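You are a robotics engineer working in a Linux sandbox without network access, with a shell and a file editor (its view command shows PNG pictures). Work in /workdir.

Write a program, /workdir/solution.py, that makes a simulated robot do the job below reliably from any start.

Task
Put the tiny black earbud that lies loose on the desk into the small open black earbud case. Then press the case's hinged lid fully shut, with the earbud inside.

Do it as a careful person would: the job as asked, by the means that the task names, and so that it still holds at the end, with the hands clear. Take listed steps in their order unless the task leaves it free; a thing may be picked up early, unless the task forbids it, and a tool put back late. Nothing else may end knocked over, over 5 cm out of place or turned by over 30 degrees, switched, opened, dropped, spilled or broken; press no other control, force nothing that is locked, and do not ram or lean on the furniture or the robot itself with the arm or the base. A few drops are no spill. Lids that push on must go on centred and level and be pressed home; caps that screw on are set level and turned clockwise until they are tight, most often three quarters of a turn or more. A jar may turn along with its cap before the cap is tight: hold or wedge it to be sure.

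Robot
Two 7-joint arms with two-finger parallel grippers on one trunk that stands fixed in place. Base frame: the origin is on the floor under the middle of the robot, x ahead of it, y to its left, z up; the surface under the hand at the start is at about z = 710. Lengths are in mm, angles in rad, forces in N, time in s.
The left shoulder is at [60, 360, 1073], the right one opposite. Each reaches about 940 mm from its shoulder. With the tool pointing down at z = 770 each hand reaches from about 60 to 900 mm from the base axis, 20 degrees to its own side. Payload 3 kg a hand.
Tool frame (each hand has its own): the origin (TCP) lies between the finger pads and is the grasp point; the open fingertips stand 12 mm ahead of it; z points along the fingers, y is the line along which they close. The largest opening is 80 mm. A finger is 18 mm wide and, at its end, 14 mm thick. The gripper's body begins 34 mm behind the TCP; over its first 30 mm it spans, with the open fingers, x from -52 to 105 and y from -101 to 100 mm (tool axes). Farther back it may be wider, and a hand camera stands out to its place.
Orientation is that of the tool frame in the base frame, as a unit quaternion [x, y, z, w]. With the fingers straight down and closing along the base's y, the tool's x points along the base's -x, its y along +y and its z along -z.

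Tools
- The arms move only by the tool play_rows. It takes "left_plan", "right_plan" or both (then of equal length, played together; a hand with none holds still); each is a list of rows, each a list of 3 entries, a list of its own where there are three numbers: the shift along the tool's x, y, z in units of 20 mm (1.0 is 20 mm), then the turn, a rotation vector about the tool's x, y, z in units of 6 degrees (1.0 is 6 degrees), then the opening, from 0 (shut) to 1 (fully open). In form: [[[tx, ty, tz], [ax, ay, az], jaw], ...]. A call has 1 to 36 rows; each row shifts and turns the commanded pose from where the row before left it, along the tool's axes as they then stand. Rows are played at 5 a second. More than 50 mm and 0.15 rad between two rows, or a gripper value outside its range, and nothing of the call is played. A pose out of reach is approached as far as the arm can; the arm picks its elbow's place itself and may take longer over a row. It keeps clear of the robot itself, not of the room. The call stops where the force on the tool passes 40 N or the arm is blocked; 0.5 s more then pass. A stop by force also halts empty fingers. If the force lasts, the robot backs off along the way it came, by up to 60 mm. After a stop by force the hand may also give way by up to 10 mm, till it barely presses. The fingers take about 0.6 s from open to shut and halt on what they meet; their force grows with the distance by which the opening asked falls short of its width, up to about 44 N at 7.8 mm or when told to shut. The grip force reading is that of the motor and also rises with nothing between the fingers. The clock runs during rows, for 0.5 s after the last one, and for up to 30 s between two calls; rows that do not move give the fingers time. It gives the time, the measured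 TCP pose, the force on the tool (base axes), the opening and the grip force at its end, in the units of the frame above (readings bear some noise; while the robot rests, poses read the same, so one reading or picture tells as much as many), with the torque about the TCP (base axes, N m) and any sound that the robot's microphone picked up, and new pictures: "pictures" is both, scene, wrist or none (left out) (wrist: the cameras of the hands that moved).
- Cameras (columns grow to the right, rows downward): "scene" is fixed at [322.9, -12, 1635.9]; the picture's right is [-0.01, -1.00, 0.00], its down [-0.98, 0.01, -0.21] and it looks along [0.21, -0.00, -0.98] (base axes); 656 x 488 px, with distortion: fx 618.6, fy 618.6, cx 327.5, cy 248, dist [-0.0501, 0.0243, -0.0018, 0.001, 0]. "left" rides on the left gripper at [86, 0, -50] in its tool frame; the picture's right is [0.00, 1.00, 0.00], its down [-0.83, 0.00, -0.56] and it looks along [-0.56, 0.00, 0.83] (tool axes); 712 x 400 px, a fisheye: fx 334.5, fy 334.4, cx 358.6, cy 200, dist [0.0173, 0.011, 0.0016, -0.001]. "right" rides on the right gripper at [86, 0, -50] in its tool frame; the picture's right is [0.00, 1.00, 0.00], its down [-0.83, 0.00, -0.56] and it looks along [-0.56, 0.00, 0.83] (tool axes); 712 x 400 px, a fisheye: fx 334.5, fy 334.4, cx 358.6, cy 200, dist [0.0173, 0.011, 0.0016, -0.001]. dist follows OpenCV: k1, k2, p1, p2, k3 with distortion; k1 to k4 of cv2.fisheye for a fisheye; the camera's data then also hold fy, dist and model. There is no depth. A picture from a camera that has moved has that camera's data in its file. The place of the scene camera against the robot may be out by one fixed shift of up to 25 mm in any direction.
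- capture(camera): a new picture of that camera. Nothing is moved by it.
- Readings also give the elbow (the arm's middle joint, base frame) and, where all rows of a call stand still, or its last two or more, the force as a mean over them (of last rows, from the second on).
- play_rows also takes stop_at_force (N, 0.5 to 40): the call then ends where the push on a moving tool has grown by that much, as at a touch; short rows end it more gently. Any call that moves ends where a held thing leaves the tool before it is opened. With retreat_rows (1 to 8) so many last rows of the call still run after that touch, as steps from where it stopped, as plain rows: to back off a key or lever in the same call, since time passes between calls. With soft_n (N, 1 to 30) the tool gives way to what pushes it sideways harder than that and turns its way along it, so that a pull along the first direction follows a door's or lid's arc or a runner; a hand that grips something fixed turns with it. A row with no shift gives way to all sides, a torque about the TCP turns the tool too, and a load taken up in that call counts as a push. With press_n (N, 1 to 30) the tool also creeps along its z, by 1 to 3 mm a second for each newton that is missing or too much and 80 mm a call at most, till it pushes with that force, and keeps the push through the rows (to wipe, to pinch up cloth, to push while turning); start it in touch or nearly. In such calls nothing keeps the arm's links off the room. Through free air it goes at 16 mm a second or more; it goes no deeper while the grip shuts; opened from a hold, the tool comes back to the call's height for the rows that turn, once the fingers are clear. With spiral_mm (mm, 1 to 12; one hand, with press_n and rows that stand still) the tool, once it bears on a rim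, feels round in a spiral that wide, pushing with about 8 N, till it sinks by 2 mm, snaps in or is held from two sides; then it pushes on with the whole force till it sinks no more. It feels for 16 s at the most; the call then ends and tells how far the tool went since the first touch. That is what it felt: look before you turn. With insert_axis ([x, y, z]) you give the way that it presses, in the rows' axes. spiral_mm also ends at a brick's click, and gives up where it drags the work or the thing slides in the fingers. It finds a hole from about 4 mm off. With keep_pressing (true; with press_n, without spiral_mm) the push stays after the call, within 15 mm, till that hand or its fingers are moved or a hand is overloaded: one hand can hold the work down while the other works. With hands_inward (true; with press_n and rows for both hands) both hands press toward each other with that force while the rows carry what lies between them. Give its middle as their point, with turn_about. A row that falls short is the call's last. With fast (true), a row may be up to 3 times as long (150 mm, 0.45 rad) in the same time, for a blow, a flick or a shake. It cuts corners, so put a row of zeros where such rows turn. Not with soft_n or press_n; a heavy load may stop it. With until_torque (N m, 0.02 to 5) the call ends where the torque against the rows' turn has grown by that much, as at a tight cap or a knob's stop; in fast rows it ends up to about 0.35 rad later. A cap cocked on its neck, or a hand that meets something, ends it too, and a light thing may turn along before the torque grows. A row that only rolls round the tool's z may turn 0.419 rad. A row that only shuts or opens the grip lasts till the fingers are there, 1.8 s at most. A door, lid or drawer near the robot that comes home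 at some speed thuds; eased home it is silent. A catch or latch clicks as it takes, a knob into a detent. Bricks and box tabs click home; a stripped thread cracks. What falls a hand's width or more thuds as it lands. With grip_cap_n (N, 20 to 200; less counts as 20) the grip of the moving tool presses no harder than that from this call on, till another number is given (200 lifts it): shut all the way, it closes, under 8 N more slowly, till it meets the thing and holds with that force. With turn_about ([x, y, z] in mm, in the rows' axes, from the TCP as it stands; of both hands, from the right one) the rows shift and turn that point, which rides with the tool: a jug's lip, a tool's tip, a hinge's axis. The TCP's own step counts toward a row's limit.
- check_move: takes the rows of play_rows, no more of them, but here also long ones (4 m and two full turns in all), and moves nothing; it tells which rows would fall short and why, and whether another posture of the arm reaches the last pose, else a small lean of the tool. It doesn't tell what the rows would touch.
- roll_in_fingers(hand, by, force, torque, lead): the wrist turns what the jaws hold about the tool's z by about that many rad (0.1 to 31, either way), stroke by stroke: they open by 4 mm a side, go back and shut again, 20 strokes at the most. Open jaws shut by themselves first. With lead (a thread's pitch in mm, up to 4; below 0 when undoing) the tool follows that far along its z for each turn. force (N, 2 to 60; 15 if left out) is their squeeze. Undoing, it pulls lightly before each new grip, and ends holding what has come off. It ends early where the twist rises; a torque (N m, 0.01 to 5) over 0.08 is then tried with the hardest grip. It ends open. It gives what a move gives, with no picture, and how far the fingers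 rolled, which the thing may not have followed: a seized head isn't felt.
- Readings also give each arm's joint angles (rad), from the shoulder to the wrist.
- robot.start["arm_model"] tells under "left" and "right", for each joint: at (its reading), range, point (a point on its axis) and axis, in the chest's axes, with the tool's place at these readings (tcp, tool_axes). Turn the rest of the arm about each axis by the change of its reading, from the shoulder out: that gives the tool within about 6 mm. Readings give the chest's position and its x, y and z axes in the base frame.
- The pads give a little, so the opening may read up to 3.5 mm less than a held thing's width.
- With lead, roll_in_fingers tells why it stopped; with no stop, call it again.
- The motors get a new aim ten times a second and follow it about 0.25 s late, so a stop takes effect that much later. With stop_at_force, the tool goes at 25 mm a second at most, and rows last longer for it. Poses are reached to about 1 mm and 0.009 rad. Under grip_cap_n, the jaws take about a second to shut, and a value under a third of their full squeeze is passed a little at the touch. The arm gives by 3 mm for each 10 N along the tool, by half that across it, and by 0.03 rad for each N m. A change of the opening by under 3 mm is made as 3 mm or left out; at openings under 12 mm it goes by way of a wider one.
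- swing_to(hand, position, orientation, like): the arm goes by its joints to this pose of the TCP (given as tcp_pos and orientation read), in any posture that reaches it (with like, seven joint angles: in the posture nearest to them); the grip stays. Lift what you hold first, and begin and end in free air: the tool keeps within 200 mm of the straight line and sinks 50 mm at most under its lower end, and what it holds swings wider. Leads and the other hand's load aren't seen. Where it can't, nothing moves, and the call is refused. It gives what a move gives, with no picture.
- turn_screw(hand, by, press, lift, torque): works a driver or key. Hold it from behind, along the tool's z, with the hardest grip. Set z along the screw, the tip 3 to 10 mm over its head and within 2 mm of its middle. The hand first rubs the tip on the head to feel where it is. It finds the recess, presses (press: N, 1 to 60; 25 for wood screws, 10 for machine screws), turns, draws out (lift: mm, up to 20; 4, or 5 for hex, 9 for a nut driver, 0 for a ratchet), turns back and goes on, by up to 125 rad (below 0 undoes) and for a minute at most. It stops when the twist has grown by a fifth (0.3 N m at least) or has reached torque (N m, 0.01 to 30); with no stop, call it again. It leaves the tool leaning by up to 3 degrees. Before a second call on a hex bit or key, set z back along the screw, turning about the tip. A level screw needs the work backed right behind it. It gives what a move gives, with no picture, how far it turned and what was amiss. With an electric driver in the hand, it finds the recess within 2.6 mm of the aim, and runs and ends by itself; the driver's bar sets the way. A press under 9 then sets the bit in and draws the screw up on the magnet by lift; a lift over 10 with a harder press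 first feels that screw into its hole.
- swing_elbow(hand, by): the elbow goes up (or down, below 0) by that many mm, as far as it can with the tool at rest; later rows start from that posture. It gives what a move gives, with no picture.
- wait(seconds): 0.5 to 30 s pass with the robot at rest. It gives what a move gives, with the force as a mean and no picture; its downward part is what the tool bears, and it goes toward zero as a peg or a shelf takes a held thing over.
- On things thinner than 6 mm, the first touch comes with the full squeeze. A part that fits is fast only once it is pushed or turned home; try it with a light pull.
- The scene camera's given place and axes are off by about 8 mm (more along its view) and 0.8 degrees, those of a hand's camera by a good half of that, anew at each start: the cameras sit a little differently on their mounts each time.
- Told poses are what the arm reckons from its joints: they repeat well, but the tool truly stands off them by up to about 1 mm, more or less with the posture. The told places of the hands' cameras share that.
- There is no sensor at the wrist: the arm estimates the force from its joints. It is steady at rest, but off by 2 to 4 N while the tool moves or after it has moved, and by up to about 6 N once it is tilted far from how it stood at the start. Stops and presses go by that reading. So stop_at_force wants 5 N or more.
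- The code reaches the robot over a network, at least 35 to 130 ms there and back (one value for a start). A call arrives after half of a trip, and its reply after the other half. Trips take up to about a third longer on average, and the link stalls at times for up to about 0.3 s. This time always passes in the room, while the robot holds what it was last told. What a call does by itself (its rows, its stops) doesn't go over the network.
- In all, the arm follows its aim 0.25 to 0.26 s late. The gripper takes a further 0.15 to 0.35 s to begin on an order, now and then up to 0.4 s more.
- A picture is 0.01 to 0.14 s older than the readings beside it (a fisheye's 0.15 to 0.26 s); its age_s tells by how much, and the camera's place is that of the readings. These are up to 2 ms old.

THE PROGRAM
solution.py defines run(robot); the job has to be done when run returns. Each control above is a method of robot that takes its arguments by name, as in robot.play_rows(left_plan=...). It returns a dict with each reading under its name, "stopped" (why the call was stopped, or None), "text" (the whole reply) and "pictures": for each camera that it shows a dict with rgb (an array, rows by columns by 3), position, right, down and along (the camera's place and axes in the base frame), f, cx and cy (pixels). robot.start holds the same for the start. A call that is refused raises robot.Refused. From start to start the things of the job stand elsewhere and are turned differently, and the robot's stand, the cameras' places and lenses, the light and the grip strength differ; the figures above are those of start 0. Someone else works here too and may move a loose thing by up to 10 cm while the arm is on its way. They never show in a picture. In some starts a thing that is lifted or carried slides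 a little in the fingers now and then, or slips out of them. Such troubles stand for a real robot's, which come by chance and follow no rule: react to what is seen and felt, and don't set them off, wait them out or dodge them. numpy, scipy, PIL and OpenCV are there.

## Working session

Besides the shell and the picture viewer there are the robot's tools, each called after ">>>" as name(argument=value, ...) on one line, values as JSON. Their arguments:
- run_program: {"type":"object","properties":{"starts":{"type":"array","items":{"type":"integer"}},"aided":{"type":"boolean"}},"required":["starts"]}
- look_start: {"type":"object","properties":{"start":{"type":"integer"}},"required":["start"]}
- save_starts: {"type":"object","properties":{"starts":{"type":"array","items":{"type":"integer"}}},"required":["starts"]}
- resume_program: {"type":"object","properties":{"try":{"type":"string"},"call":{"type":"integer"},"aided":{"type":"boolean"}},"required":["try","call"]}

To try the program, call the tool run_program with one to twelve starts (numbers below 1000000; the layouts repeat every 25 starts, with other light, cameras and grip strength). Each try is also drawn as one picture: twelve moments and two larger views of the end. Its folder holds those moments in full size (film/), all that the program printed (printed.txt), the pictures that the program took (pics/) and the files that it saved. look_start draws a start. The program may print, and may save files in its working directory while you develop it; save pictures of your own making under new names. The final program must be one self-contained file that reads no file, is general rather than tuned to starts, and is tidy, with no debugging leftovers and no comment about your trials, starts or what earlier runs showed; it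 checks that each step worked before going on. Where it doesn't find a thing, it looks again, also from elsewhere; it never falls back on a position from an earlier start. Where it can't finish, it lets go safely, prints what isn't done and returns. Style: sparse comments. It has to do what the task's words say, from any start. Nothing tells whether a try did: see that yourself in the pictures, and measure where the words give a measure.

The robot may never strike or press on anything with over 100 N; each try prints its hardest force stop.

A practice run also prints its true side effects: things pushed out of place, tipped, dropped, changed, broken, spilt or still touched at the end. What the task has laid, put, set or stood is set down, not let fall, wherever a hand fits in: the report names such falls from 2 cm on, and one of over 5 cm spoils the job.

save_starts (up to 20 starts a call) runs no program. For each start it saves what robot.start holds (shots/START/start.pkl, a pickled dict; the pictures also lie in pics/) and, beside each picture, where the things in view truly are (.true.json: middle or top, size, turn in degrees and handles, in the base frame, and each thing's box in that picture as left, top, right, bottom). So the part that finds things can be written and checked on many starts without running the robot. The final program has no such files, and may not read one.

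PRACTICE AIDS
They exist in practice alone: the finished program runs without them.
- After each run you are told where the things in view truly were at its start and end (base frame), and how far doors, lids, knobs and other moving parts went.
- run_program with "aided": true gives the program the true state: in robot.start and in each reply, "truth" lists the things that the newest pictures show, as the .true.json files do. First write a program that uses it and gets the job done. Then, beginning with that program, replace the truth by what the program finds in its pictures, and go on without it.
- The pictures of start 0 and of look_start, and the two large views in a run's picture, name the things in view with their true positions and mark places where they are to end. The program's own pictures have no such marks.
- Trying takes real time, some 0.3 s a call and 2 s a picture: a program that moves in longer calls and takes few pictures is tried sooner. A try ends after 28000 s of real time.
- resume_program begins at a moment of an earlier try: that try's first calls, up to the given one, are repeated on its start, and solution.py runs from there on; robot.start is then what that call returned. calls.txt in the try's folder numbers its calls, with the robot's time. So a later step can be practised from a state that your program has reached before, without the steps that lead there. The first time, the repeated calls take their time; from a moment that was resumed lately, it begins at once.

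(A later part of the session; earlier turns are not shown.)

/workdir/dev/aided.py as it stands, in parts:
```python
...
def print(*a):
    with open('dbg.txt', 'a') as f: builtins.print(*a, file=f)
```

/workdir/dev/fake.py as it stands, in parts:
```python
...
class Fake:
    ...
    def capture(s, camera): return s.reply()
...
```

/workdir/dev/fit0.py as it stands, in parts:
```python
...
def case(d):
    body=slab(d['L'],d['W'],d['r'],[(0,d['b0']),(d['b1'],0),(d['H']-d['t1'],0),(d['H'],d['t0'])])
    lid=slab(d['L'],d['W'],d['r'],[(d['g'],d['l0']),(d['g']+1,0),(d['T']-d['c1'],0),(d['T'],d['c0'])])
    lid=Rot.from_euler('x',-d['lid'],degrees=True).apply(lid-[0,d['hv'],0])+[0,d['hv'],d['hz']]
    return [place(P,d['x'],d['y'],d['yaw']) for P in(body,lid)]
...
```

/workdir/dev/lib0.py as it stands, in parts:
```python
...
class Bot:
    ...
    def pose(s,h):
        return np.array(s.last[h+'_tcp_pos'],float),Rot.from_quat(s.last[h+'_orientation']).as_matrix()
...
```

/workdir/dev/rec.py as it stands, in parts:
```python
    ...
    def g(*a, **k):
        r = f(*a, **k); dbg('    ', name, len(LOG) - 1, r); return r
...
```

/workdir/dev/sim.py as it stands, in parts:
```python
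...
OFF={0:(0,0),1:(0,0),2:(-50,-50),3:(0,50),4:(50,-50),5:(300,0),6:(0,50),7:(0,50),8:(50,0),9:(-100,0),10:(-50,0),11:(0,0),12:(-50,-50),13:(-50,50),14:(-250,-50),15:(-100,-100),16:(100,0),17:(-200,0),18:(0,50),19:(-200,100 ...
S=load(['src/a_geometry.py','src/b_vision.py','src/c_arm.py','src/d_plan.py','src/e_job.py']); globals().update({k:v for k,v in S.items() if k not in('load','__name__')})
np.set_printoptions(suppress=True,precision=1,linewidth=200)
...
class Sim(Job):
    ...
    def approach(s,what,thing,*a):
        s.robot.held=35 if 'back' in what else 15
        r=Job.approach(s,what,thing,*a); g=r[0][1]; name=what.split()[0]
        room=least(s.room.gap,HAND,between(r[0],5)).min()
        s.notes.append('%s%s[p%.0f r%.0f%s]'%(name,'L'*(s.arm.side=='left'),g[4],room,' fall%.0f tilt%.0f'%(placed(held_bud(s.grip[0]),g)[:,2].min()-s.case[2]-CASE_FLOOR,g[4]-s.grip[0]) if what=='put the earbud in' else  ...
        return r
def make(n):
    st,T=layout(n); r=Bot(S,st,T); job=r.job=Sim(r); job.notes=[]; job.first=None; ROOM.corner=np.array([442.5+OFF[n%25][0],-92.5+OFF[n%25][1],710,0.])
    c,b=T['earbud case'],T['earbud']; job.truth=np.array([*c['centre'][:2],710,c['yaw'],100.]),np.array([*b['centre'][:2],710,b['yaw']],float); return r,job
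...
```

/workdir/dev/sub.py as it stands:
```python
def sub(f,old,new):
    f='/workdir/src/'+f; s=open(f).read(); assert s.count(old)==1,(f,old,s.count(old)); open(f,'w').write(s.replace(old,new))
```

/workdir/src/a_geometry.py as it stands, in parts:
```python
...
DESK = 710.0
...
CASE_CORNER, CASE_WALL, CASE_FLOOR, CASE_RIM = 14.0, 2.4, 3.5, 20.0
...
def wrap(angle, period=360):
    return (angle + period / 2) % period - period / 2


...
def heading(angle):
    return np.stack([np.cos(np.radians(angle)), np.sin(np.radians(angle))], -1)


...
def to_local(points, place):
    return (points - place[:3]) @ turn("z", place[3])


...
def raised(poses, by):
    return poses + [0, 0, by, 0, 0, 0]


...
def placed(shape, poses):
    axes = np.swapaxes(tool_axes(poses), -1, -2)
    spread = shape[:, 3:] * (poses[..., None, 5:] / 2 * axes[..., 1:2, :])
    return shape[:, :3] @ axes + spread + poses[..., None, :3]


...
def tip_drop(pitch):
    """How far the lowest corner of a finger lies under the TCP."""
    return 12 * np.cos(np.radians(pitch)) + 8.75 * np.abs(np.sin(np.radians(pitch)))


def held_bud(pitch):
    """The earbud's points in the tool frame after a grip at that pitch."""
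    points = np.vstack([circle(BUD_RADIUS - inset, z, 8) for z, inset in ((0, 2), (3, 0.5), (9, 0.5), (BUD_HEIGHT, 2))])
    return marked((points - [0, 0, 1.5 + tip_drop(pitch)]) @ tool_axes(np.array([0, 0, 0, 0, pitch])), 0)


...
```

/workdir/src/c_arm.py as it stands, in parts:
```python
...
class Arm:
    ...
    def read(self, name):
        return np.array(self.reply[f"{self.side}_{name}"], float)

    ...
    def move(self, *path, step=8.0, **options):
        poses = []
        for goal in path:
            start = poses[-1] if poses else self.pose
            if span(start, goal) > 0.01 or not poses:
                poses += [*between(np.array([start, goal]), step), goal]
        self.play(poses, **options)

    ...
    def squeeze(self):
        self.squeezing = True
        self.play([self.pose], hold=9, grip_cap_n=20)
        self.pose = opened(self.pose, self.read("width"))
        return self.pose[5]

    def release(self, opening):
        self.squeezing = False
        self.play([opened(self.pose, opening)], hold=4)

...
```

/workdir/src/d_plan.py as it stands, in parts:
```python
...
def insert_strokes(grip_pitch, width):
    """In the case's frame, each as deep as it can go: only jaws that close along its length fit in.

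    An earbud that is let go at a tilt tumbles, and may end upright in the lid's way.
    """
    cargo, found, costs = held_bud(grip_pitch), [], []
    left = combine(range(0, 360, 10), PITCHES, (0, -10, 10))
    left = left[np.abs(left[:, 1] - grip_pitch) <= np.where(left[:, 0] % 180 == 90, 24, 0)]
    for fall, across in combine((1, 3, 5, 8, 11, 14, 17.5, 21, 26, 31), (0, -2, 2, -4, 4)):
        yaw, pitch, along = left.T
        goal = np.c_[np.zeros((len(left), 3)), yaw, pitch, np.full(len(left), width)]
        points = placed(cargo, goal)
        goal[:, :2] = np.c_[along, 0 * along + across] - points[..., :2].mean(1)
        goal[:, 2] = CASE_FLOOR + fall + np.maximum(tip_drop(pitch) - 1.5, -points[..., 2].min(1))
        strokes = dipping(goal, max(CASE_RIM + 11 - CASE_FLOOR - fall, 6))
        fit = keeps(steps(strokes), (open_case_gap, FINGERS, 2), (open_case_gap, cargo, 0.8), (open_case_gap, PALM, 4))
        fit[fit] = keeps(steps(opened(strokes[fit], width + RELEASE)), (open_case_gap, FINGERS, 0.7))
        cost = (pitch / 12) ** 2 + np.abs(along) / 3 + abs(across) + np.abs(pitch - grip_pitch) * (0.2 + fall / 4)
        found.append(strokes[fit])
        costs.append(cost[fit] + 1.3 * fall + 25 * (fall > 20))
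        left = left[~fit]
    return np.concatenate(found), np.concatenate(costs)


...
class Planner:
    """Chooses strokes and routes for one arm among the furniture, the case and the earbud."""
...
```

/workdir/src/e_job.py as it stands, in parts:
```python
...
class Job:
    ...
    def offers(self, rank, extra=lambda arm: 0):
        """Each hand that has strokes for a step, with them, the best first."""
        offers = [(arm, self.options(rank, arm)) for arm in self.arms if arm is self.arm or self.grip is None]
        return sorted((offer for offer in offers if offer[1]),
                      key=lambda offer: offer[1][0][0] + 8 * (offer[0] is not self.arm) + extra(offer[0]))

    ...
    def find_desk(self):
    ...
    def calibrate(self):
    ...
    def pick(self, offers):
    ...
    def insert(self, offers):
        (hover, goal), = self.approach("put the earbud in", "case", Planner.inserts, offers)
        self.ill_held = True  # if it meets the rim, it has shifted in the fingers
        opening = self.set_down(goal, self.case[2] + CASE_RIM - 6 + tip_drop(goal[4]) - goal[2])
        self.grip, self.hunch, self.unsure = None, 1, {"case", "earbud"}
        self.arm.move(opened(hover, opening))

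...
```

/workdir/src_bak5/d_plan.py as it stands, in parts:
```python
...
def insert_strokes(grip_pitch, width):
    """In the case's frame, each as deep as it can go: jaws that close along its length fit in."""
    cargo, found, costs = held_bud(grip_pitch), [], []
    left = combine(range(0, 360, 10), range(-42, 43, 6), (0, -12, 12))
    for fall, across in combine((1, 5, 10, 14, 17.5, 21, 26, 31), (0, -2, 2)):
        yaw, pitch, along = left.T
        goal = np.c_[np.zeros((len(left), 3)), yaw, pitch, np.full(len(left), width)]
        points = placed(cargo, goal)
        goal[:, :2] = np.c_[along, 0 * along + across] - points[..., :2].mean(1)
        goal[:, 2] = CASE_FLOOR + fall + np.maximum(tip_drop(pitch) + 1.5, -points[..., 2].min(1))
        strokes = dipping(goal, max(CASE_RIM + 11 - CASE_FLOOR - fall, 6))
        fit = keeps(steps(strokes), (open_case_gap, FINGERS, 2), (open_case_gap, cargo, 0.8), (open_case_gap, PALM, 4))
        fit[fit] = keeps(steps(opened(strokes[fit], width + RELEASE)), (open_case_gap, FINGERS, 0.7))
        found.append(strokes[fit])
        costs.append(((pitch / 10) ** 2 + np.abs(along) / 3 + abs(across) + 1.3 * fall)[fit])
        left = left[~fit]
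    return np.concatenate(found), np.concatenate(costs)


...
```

```bash
cd /workdir/dev; export OMP_NUM_THREADS=1; python - <<'E'
s=open('sim.py').read()
s=s.replace("' fall%.0f tilt%.0f'%(placed(held_bud(s.grip[0]),g)[:,2].min()-s.case[2]-CASE_FLOOR,g[4]-s.grip[0])","' fall%.0f tilt%.0f ac%.0f y%.0f'%(placed(held_bud(s.grip[0]),g)[:,2].min()-s.case[2]-CASE_FLOOR,g[4]-s.grip[0],to_local(placed(held_bud(s.grip[0]),g).mean(0),s.case)[1],wrap(g[3]-s.case[3]))")
open('sim.py','w').write(s)
E
cat > xi.py <<'E'
from sim import *
for p in range(-48,49,12):
    st,c=insert_strokes(p,15); g=st[:,1]; pts=placed(held_bud(p),g); ac=pts.mean(1)[:,1].round(); fall=(pts[...,2].min(1)-CASE_FLOOR).round(); al=pts.mean(1)[:,0].round()
    print('pitch %3d'%p,' '.join('%d:%d/%d'%(g[i,3],fall[i],ac[i]) for i in np.argsort(g[:,3]) if g[i,4]==p and al[i]==0 and 60<=g[i,3]%180<=120 or g[i,4]==p and al[i]==0 and g[i,3]%90==0))
E
python xi.py
```

```text
pitch -48 60:31/-4 70:18/-4 80:11/-2 90:11/0 100:11/-2 110:18/-4 120:31/-4 270:31/0
pitch -36 60:31/-4 70:14/-4 80:11/-2 90:8/0 100:11/-2 110:14/-4 120:31/-4 260:26/-4 270:26/0 280:26/-4
pitch -24 60:26/-4 70:18/-4 80:11/-2 90:8/-2 100:11/-2 110:18/-4 120:26/-4 240:31/-4 250:26/-4 260:18/-4 270:18/0 280:18/-4 290:26/-4 300:31/-4
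pitch -12 60:21/-4 70:18/-2 80:11/-2 90:1/0 100:11/-2 110:18/-2 120:21/-4 240:31/-2 250:18/-4 260:14/0 270:11/4 280:14/0 290:18/-4 300:31/-2
pitch   0 60:21/-4 70:18/-2 80:11/0 90:8/-2 100:11/0 110:18/-2 120:21/-4 240:21/-4 250:18/-2 260:11/0 270:8/-2 280:11/0 290:18/-2 300:21/-4
pitch  12 60:31/-2 70:18/-4 80:14/0 90:11/4 100:14/0 110:18/-4 120:31/-2 240:21/-4 250:18/-2 260:11/-2 270:1/0 280:11/-2 290:18/-2 300:21/-4
pitch  24 60:31/-4 70:26/-4 80:18/-4 90:18/0 100:18/-4 110:26/-4 120:31/-4 240:26/-4 250:18/-4 260:11/-2 270:8/-2 280:11/-2 290:18/-4 300:26/-4
pitch  36 80:26/-4 90:26/0 100:26/-4 240:31/-4 250:14/-4 260:11/-2 270:8/0 280:11/-2 290:14/-4 300:31/-4
pitch  48 90:31/0 240:31/-4 250:18/-4 260:11/-2 270:11/0 280:11/-2 290:18/-4 300:31/-4
```

```bash
cd /workdir; export OMP_NUM_THREADS=1; cat > /tmp/ed.py <<'E'
import sys; sys.path.insert(0,'/workdir/dev')
from sub import sub
sub('d_plan.py','''    An earbud that is let go at a tilt tumbles, and may end upright in the lid's way.
''','''    An earbud that is let go at a tilt, or clips the rim, tumbles and may end upright in the lid's way.
''')
sub('d_plan.py','''21, 26, 31), (0, -2, 2, -4, 4)):''','''21, 26, 31), (0, -2, 2)):''')
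sub('d_plan.py','''np.abs(along) / 3 + abs(across) + np.abs(pitch''','''np.abs(along) / 3 + across ** 2 + np.abs(pitch''')
E
python /tmp/ed.py; cat > dev/x_drop2.py <<'E'

def run(robot):
    np.set_printoptions(suppress=True, precision=1)
    out = open('dbg.txt', 'w'); rng = np.random.default_rng(int(robot.start['left_tcp_pos'][0]))
    job = Job(robot); job.find_desk(); job.calibrate(); arm = job.arm
    def truth():
        for cam in ('right', 'scene'):
            for t in robot.capture(camera=cam)['truth']:
                if t['name'] == 'earbud': return np.array([*t['centre'], t['yaw']], float), t
    spot = np.array([600., -20]) + job.room.corner[:2] - [442.5, -92.5]
    job.pick(job.offers(Planner.picks)[:1])
    Y = 90 + arm.pose[3] - wrap(arm.pose[3])
    def over(b, yaw, z, o, p=0): return np.array([*b[:2], DESK + 1.5 + tip_drop(p) + z, yaw, p, o])
    p = job.grip[0]; arm.move(over(spot, arm.pose[3], 25, 14, p))
    for trial in range(72):
        fall = (18, 26, 31)[trial % 3]
        if trial:
            p = rng.choice([-24, -12, 0, 12, 24, 36])
            yaw = Y + wrap(b[3] - Y, 180)
            if abs(yaw - Y) > 40: yaw = Y + wrap(b[3] - Y, 90)
            at = b[:2] + heading(yaw) * rng.normal()
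            arm.move(over(at, yaw, 30, 46, p), over(at, yaw, 0, 46, p), step=12); arm.squeeze()
            if np.linalg.norm(b[:2] - spot) > 60 or arm.read('width') < 9: break
        w = arm.read('width')
        arm.move(raised(arm.pose, 15), over(spot, Y, fall, w, p), hold=1, step=12)
        arm.release(w + 5)
        arm.move(over(spot, Y, 40, 46), step=14)
        b, t = truth()
        print(trial, 'fall', fall, 'p', p, 'w', w, 'to', b - [*spot, 710, 0], t['tilt'], t['foot_top_z'], file=out, flush=True)
        for k in range(4):
            if t['tilt'] < 20 or t['tilt'] > 160: break
            way = heading(Y + 90 * (k % 2) + (180 if np.dot(heading(Y + 90 * (k % 2)), b[:2] - spot) > 0 else 0))
            h = 12.5 if b[2] > 718 else 10
            arm.move(over(b[:2] - 27 * way, Y, 30, 12), over(b[:2] - 27 * way, Y, h, 0), hold=2)
            arm.move(over(b[:2] + 3 * way, Y, h, 0), step=4)
            arm.move(over(b[:2], Y, 30, 46)); b, t = truth(); print('    brushed', way, b - [*spot, 710, 0], t['tilt'], file=out, flush=True)
E
cat src/a_geometry.py src/b_vision.py src/c_arm.py src/d_plan.py src/e_job.py dev/x_drop2.py > solution.py; cd dev; python xi.py; python - <<'E'
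from sim import *
for n in range(25):
    r,job=make(n); print(n,(job.truth[0][:2]-OFF[n]).round(),(job.truth[1][:2]-OFF[n]).round(),end=' | ')
E
(python sim.py $(seq 0 24) > /tmp/s0.txt 2>&1 &)
```

```text
pitch -48 70:26/-2 80:11/-2 90:11/0 100:11/-2 110:26/-2 270:31/0
pitch -36 70:26/-2 80:11/-2 90:8/0 100:11/-2 110:26/-2 260:31/0 270:26/0 280:31/0
pitch -24 70:26/-2 80:11/-2 90:8/-2 100:11/-2 110:26/-2 250:31/-2 260:21/-2 270:18/0 280:21/-2 290:31/-2
pitch -12 60:31/-2 70:18/-2 80:11/-2 90:1/0 100:11/-2 110:18/-2 120:31/-2 240:31/-2 250:26/-2 260:14/0 270:14/0 280:14/0 290:26/-2 300:31/-2
pitch   0 60:26/-2 70:18/-2 80:11/0 90:8/-2 100:11/0 110:18/-2 120:26/-2 240:26/-2 250:18/-2 260:11/0 270:8/-2 280:11/0 290:18/-2 300:26/-2
pitch  12 60:31/-2 70:26/-2 80:14/0 90:14/0 100:14/0 110:26/-2 120:31/-2 240:31/-2 250:18/-2 260:11/-2 270:1/0 280:11/-2 290:18/-2 300:31/-2
pitch  24 70:31/-2 80:21/-2 90:18/0 100:21/-2 110:31/-2 250:26/-2 260:11/-2 270:8/-2 280:11/-2 290:26/-2
pitch  36 80:31/0 90:26/0 100:31/0 250:26/-2 260:11/-2 270:8/0 280:11/-2 290:26/-2
pitch  48 90:31/0 250:26/-2 260:11/-2 270:11/0 280:11/-2 290:26/-2
0 [559. -15.] [641.  -9.] | 1 [518. 112.] [608. -72.] | 2 [663.   9.] [499.  92.] | 3 [483.  65.] [568. -46.] | 4 [504.  38.] [594.  -4.] | 5 [546.  -5.] [522.  67.] | 6 [476.  22.] [524. -41.] | 7 [608. -45.] [683.  65.] | 8 [545.  70.] [646.  -9.] | 9 [573.   2.] [667.  13.] | 10 [475.  32.] [565. -61.] | 11 [525. 127.] [605. -28.] | 12 [564. -50.] [457. -51.] | 13 [551. -10.] [456.  87.] | 14 [665.  38.] [452.   1.] | 15 [465.  17.] [560.  37.] | 16 [528. 112.] [590. -16.] | 17 [598. -37.] [509. 120.] | 18 [485. 105.] [646.   5.] | 19 [648.  43.] [563.   7.] | 20 [498.  77.] [456.   2.] | 21 [687. 107.] [563. -70.] | 22 [520.  61.] [675. -45.] | 23 [503.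  17.] [582. 105.] | 24 [505. -67.] [576.  10.] | 
```

```bash
cd /workdir; cat /tmp/s0.txt; ps aux | grep sim.py | head; ls; ls src dev; wc -l src/*.py
```

```text
0 ok room 20 j 0.34 rows 287 laden 37 z52 stray 0.00 t15 grip[p12 r27 o64 d-11] put[p12 r20 fall14 tilt0 ac0 y100] shut[p0 r23] shut[p-18 r25]
agent    11387  0.0  0.0   4320  2656 ?        S    19:50   0:00 grep sim.py
dev
dev_a.png
dev_b.png
pics
runs
shots
solution.py
solution_final_v2.py
solution_final_v3.py
src
src_bak5
src_bak6
src_bak7
start0
summ.py
dev:
aided.py
build.sh
c1.py
c10.py
c11.py
c12.py
c13.py
c14.py
c15.py
c16.py
c2.py
c3.py
c4.py
c5.py
c6.py
c7.py
c8.py
c9.py
calib.pkl
cam.py
d.sh
d1.pkl
d_plan_via.bak
e1.py
e2.py
e3.py
fake.py
feas.py
feas2.py
feas3.py
fit0.py
g1.py
g2.py
g3.py
geo.py
glint.pkl
h1.py
h2.py
hullfit.py
inject.py
inside.py
kin0.py
lib0.py
log1.pkl
log2.pkl
log3.pkl
m1.py
m2.py
mc.py
mk.sh
mont.py
mounts.pkl
mr.py
probe_hull.py
probe_link.py
rec.py
rep.py
s1.py
s2.py
s3.py
sheet.py
sim.py
sub.py
t1.py
t10.py
t11.py
t12.py
t2.py
t3.py
t4.py
t5.py
t6.py
t7.py
t8.py
t9.py
tidy.py
tum.py
v1.py
v10.py
v2.py
v3.py
v4.py
v5.py
v6.py
v7.py
v8.py
v9.py
vl.py
x20.py
x216.py
x7.py
x7b.py
x_drop.py
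x_drop2.py
x_lid.py
x_lid2.py
x_lid3.py
x_lid4.py
xi.py
xn.py
xold.py
z1.py
z2.py
z3.py
z4.py
z5.py
z6.py
z7.py
z8.py

src:
a_geometry.py
b_vision.py
c_arm.py
d_plan.py
e_job.py
  272 src/a_geometry.py
  313 src/b_vision.py
  127 src/c_arm.py
  427 src/d_plan.py
  362 src/e_job.py
 1501 total
```

```bash
cd /workdir; cat src/e_job.py
```

```text
# ---------------------------------------------------------------- the job

class Job:
    # High above anything that can stand on a desk in front of the robot.
    FIRST_LOOKS = np.array([[420, -150, 1090, 90, 20, 80], [400, -100, 1090, 0, 10, 80], [400, -250, 1090, 45, 10, 80.0]])
    # The spot on the desk, the heading, the distance, the slant and the opening.
    OVERVIEWS = [([120, 110, 0], 0, 400, 14, 44), ([130, 130, 0], 90, 320, 34, 10), ([170, 220, 0], 10, 300, 50, 60),
                 ([260, 120, 0], 60, 260, 30, 60), ([150, -40, 0], 0, 280, 15, 60), ([60, 150, 0], 130, 260, 15, 60)]

    def __init__(self, robot):
        self.robot = robot
        self.arms = [Arm(robot, "right"), Arm(robot, "left")]
        self.room = self.case = self.home = self.bud = self.grip = self.way_back = None
        self.unsure = {"case", "earbud"}
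        self.stowed = self.latched = self.cramped = self.ill_held = self.shaken = False
        self.picks = self.pulls = self.presses = self.regrips = self.false_alarms = 0
        self.glimpse = self.hunch = 0  # signs that the earbud is in the case: from pictures, from where it left the hand

    # Getting about

    def planner(self, arm=None, daring=False):
        return Planner(arm or self.arm, self.room, self.case, self.bud, self.grip, daring, wary=bool(self.unsure))

    def options(self, rank, arm):
        return rank(self.planner(arm)) or [(cost + 100, *rest) for cost, *rest in rank(self.planner(arm, daring=True))]

    def offers(self, rank, extra=lambda arm: 0):
        """Each hand that has strokes for a step, with them, the best first."""
        offers = [(arm, self.options(rank, arm)) for arm in self.arms if arm is self.arm or self.grip is None]
        return sorted((offer for offer in offers if offer[1]),
                      key=lambda offer: offer[1][0][0] + 8 * (offer[0] is not self.arm) + extra(offer[0]))

    def go(self, ranked):
        """Travel to the start of the best stroke that has a route; returns its entry, or None."""
        planner = self.planner()
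        for entry in ranked:
            length = span(self.arm.pose, entry[1][0])
            routes = [(0, entry[1][:1])] if length < 12 else []
            for count, fair in ((0, 0), (2500, 1.7), (25000, 4)):
                if not routes or min(route[0] for route in routes) > fair * (length + 60):
                    routes += filter(None, [planner.route(entry[1], count)])
            if routes:
                self.way_back = None
                self.arm.move(*min(routes, key=lambda route: route[0])[1], step=22)
                return entry
        return None

    def park(self):
        offsets = combine([0], [0], (0, -110, -220), range(-180, 180, 45), (0, -20, 20), [0])
        if not self.go(self.planner().rank(self.arm.home + offsets[:, None], span(0, offsets) / 25)):
            raise OutOfReach("no safe way to draw the hand back")

    def approach(self, what, thing, rank, offers=None):
        """Hover at the start of a stroke and make sure that the thing is still there; returns the entry's rest."""
        for arm, ranked in self.offers(rank) if offers is None else offers:
            if arm is not self.arm:
                self.park()
                self.arm = arm
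                if not arm.calibrated:
                    self.calibrate()
                ranked = self.options(rank, arm)
            if entry := self.go(ranked):
                stroke = shifted(entry[1], np.broadcast_to(self.confirm(thing), entry[1][:, :3].shape))
                self.arm.move(stroke[0])
                self.way_back = stroke[0]
                return stroke, *entry[2:]
        raise OutOfReach(f"no safe way to {what}")

    # Looking

    def look(self):
        self.arm.rest()
        picture = self.robot.capture(camera=self.arm.side)["pictures"][self.arm.side]
        return View(picture, *self.arm.measured(), self.arm.read("width"), self.arm.mount, self.grip is not None)

    def tour(self, outlooks):
        """A view from each of the outlooks that the hand can get to."""
        for *outlook, opening in outlooks:
            if self.go(self.planner().looks(*outlook, opening if self.grip is None else self.grip[1])):
                yield self.look()

    def overviews(self):
        return [(to_world(np.array(spot, float), self.room.corner), yaw + self.room.corner[3], *rest)
                for spot, yaw, *rest in self.OVERVIEWS]

    def find_desk(self):
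        for arm in self.arms:
            arm.move(arm.home, step=35)
        views = []
        for pose, yaws in zip(self.FIRST_LOOKS, ([0], [0], range(-24, 25, 3))):
            self.arm.move(pose, step=35)
            views.append(self.look().mask(None))
            corner = sweep(views, desk_outline, combine(range(200, 800, 140), (-230, -90, 50), [DESK], yaws), 70, 5)[0]
            if match(views, desk_outline, corner, NO_SHIFT, 5)[0] > 0.65:
                self.room = Room(corner)
                return
        raise Retry("the desk is not in view")

    def calibrate(self):
        views, score, corner = [], 0, None
        for view in self.tour(self.overviews()):
            views.append(view)
            if len(views) > 1:
                score, corner = calibrate(views, self.room)
            if score > 0.82:
                break
        if score < 0.6:
            raise Retry("the pictures don't fit the desk")
        if not any(arm.calibrated for arm in self.arms):
            self.room.corner = corner
        self.arm.calibrated = True
        self.search(views)

    def search(self, views):
        if "case" in self.unsure:
            score, case = find_case(views, self.room)
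            if score < 0.7:
                return
            case[4] = np.clip(case[4], 0, LID_OPEN)
            if self.case is not None:
                case[3] = self.case[3] + wrap(case[3] - self.case[3], 180 if case[4] < 12 else 360)
            self.case, self.home = case, case.copy() if self.home is None else self.home
            self.unsure.remove("case")
        if "earbud" in self.unsure:
            score, bud = find_bud(views, self.room, self.case)
            if score > 0.7:
                self.bud, self.hunch, self.glimpse = bud, 0, 0
                self.unsure.remove("earbud")
            elif self.picks:
                self.glimpse = max(self.glimpse, filled(views[-1], self.case))
                if self.hunch == 1 and self.glimpse > 0.6:
                    self.stowed, self.unsure = True, set()

    def survey(self):
        """Look for what may have moved: first where it was, then all over the desk."""
        last, yaw = self.case if "case" in self.unsure or self.bud is None else self.bud, self.arm.pose[3]
        if self.bud is None and self.grip is None and self.picks and not self.stowed:
            yaw = self.case[3] + 90 + np.clip(wrap(yaw - self.case[3] - 90), -90, 90)  # not from behind the lid
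        near = [] if last is None else [(last[:3], yaw, 190, 17, 60), (last[:3], yaw + 80, 230, 17, 60)]
        for view in self.tour(near + self.overviews()):
            self.search([view])
            if not self.unsure:
                return
        if self.unsure == {"earbud"} and self.glimpse + self.hunch > 0.64:  # it lies nowhere else
            self.stowed, self.unsure = True, set()
        else:
            raise Retry(f"the {min(self.unsure)} is nowhere to be seen")

    def confirm(self, thing):
        """The slight shift by which the thing's place is corrected."""
        outline, place = (case_outline, self.case) if thing == "case" else (bud_outline, self.bud)
        score, rival, shift = slip(self.look().mask(self.room), outline, place)
        if score < 0.45 - 0.1 * self.false_alarms or rival > 0.17 + 0.1 * self.false_alarms:
            self.false_alarms += 1
            raise Retry(f"the {thing} is not seen where it was")
        self.false_alarms = 0
        place[:3] += shift
        return shift

    # Handling

    def lower(self, goal, short):
        """Go down gently; a touch up to that far short of the goal counts as arriving."""
        try:
            self.arm.move(goal, stop_at_force=9)
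        except Retry:
            if self.arm.pose[2] > goal[2] + short:
                raise

    def pull(self, worker, needed=True):
        """Draw the case into the open, with one finger in it."""
        if self.pulls > 5:
            raise OutOfReach("drawing the case out makes no room")
        rank = functools.partial(Planner.pulls, worker=worker, home=self.home, needed=needed)
        (_, hook, end, way_out), case = self.approach("draw the case out", "case", rank)
        self.lower(hook, 1)
        self.way_back, self.pulls = None, self.pulls + 1
        self.arm.move(end, way_out)
        self.case = case
        self.unsure.add("case")

    def pick(self, offers):
        (hover, goal), = self.approach("grip the earbud", "earbud", Planner.picks, offers)
        self.lower(goal, 2)
        width = self.arm.squeeze()
        if not 9 < width < 23:
            raise Retry("the earbud is not between the fingers")
        self.grip, self.bud, self.picks = (goal[4], round(width)), None, self.picks + 1
        self.arm.move(opened(hover, width))
        self.ill_held = askew(self.look(), goal[4]) > 0.6 or width > 19

    def fetch(self):
        """Pick the earbud up, once the same hand can get at the case."""
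        cramped, self.cramped = self.cramped, False
        roomy = {arm: not cramped and self.planner(arm).workable(12) for arm in self.arms}
        offers = self.offers(Planner.picks, lambda arm: 60 * (not roomy[arm]))
        worker = offers[0][0] if offers else self.arm
        if roomy[worker] if offers else bud_gap(self.case[:3], self.bud) > 130:
            return self.pick(offers)
        try:
            self.pull(worker, needed=cramped or not offers or not self.planner(worker).workable(TIGHT))
        except OutOfReach:
            self.pick([offer for offer in self.offers(Planner.picks) if self.planner(offer[0]).workable(GRAZING)])

    def set_down(self, goal, short):
        self.lower(goal, short)
        if self.arm.read("width") < 8:
            raise Retry("nothing is between the fingers")
        self.arm.release(max(self.arm.read("width"), goal[5] - 2) + RELEASE)
        return self.arm.pose[5]

    def insert(self, offers):
        (hover, goal), = self.approach("put the earbud in", "case", Planner.inserts, offers)
        self.ill_held = True  # if it meets the rim, it has shifted in the fingers
        opening = self.set_down(goal, self.case[2] + CASE_RIM - 6 + tip_drop(goal[4]) - goal[2])
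        self.grip, self.hunch, self.unsure = None, 1, {"case", "earbud"}
        self.arm.move(opened(hover, opening))

    def lay_down(self):
        """Set the earbud back on the desk; returns whether there was a way to."""
        if entry := self.go(self.planner().lays()):
            self.way_back, goal = entry[1]
            opening = self.set_down(goal, 10)
            self.grip, self.bud, self.unsure = None, np.r_[goal[:2], DESK, goal[3]], {"case", "earbud"}
            self.arm.move(opened(self.way_back, opening))
        return bool(entry)

    def deliver(self):
        """Put the earbud in, or lay it down where a better grip can be had."""
        offers = self.offers(Planner.inserts)
        cost = offers[0][1][0][0] if offers else BARRED
        poor = self.ill_held or cost > self.planner().prospects()[PITCHES > -30].min() + REGRIP
        if poor and self.picks < 5 and self.lay_down():
            return
        try:
            self.insert(offers)
        except OutOfReach:
            self.cramped = True
            if not self.lay_down():
                raise

    def feel(self, pose):
        """Come down on a surface expected at this pose; returns how much higher it lies."""
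        self.arm.move(raised(pose, 3), step=4, hold=2)
        unloaded = self.arm.read("ft_force")[2]
        for depth in np.arange(0, 5, 0.8):
            self.arm.move(raised(pose, -depth), step=1.5, hold=2)
            rise = self.arm.read("tcp_pos")[2] - pose[2]
            if rise + depth > 1 and self.arm.read("ft_force")[2] - unloaded > 2.5:
                return rise
        raise Retry("the finger did not meet the lid")

    def shut(self):
        stroke, = self.approach("shut the lid", "case", Planner.shuts)
        self.arm.clicked = False
        if self.case[4] > UPRIGHT:
            arc = riding(stroke[0], self.case, LEANING)
            arc = raised(arc, self.feel(arc[0]))
            arc[:, 2] -= np.interp(np.linspace(self.case[4], LEANING, len(arc)), [55, 68, 78], [0.8, 1.5, 2.6])
            self.arm.move(arc[0], hold=2)
            self.arm.move(*arc, step=2)
            self.case[4] = LEANING
        else:
            arc = riding(stroke[0], self.case, 0)
            self.presses += 1
            self.arm.move(raised(arc[0], 3), *raised(arc, -1), raised(arc[-1], -1.5 - self.presses), step=3, hold=2)
            self.latched, self.case[4] = self.case[4] == 0, 0  # a lid that was home already makes no sound
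        self.arm.move(stroke[-1])
        self.latched |= self.arm.clicked
        self.unsure.add("case")

    def close(self):
        if self.presses > 4:
            raise OutOfReach("the lid does not stay down")
        try:
            self.shut()
        except OutOfReach:
            if self.case[4] < 85:
                raise
            self.pull(self.arm)

    def carry(self, rank):
        (_, grip, *carry, way_out), = self.approach("put the case back", "case", functools.partial(rank, home=self.home))
        self.lower(grip, 2)
        if self.arm.squeeze() < 25:
            raise Retry("the case is not between the fingers")
        self.way_back = None
        self.arm.move(*carry[:-1])
        self.set_down(opened(carry[-1], min(grip[5] - 3, 77)), 12)
        self.case[:4] = np.r_[to_world(to_local(self.case[:3], grip), carry[-1]), self.case[3] + carry[-1][3] - grip[3]]
        self.unsure.add("case")
        self.arm.move(way_out)

    def put_back(self):
        try:
            self.carry(Planner.returns)
        except OutOfReach:
            if self.regrips > 1:
                raise
            self.regrips += 1
            self.carry(Planner.regrips)

    def recover(self):
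        """Let go of anything but a well held earbud, back out, and trust no place."""
        self.shaken, way_back, self.way_back = False, self.way_back, None
        self.arm.rest()
        width = self.arm.read("width")
        if self.arm.squeezing and (self.grip is None or width < 8):
            self.grip, self.hunch = None, 0.15 * (np.linalg.norm(self.arm.pose[:2] - self.case[:2]) < 45)
            self.arm.release(min(width + 10, 80))
        if self.grip is None or not self.ill_held:
            self.unsure |= {"case"} if self.stowed or self.grip else {"case", "earbud"}
        if way_back is None:
            way_back = dipping(self.arm.pose[None], max(DESK + 48 - self.arm.pose[2], 0))[0, 0]
        self.arm.move(opened(way_back, self.arm.pose[5]))

    # What comes next

    def left_to_do(self):
        astray = self.case is not None and stray(self.case, self.home) > 0.86
        steps = [(not self.stowed, "the earbud is not in the case", self.fetch if self.grip is None else self.deliver),
                 (not self.latched or self.case[4] > 20, "the lid is not shut", self.close),
                 (astray, "the case is out of its place", self.put_back)]
        return [step[1:] for step in steps if step[0]]

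    def next_step(self):
        needs = [(self.shaken, self.recover), (self.room is None, self.find_desk),
                 (not self.arm.calibrated, self.calibrate), (self.unsure, self.survey)]
        return next(iter([step for needed, step in needs if needed] + [step for _, step in self.left_to_do()]), None)

    def work(self):
        patience = 60
        while patience > 0 and (step := self.next_step()):
            patience -= 1
            try:
                step()
            except Retry as trouble:
                print(f"Trying again: {trouble}.")
                self.shaken, self.cramped = True, isinstance(trouble, OutOfReach)
                patience -= 8 if self.cramped else 1

    def leave(self):
        """Set down whatever is held and clear the hand."""
        for _ in range(3):
            try:
                if self.shaken:
                    self.recover()
                if self.grip is None or self.lay_down():
                    return self.room and self.park()
            except Retry:
                self.shaken = True
        print("Not done: the hand is not drawn back.")


def run(robot):
    job = Job(robot)
    job.work()
    job.leave()
    lacking = [text for text, _ in job.left_to_do()]
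    print(f"Not done: {'; '.join(lacking)}." if lacking else "Done: the earbud is in the case and the lid is shut.")
```

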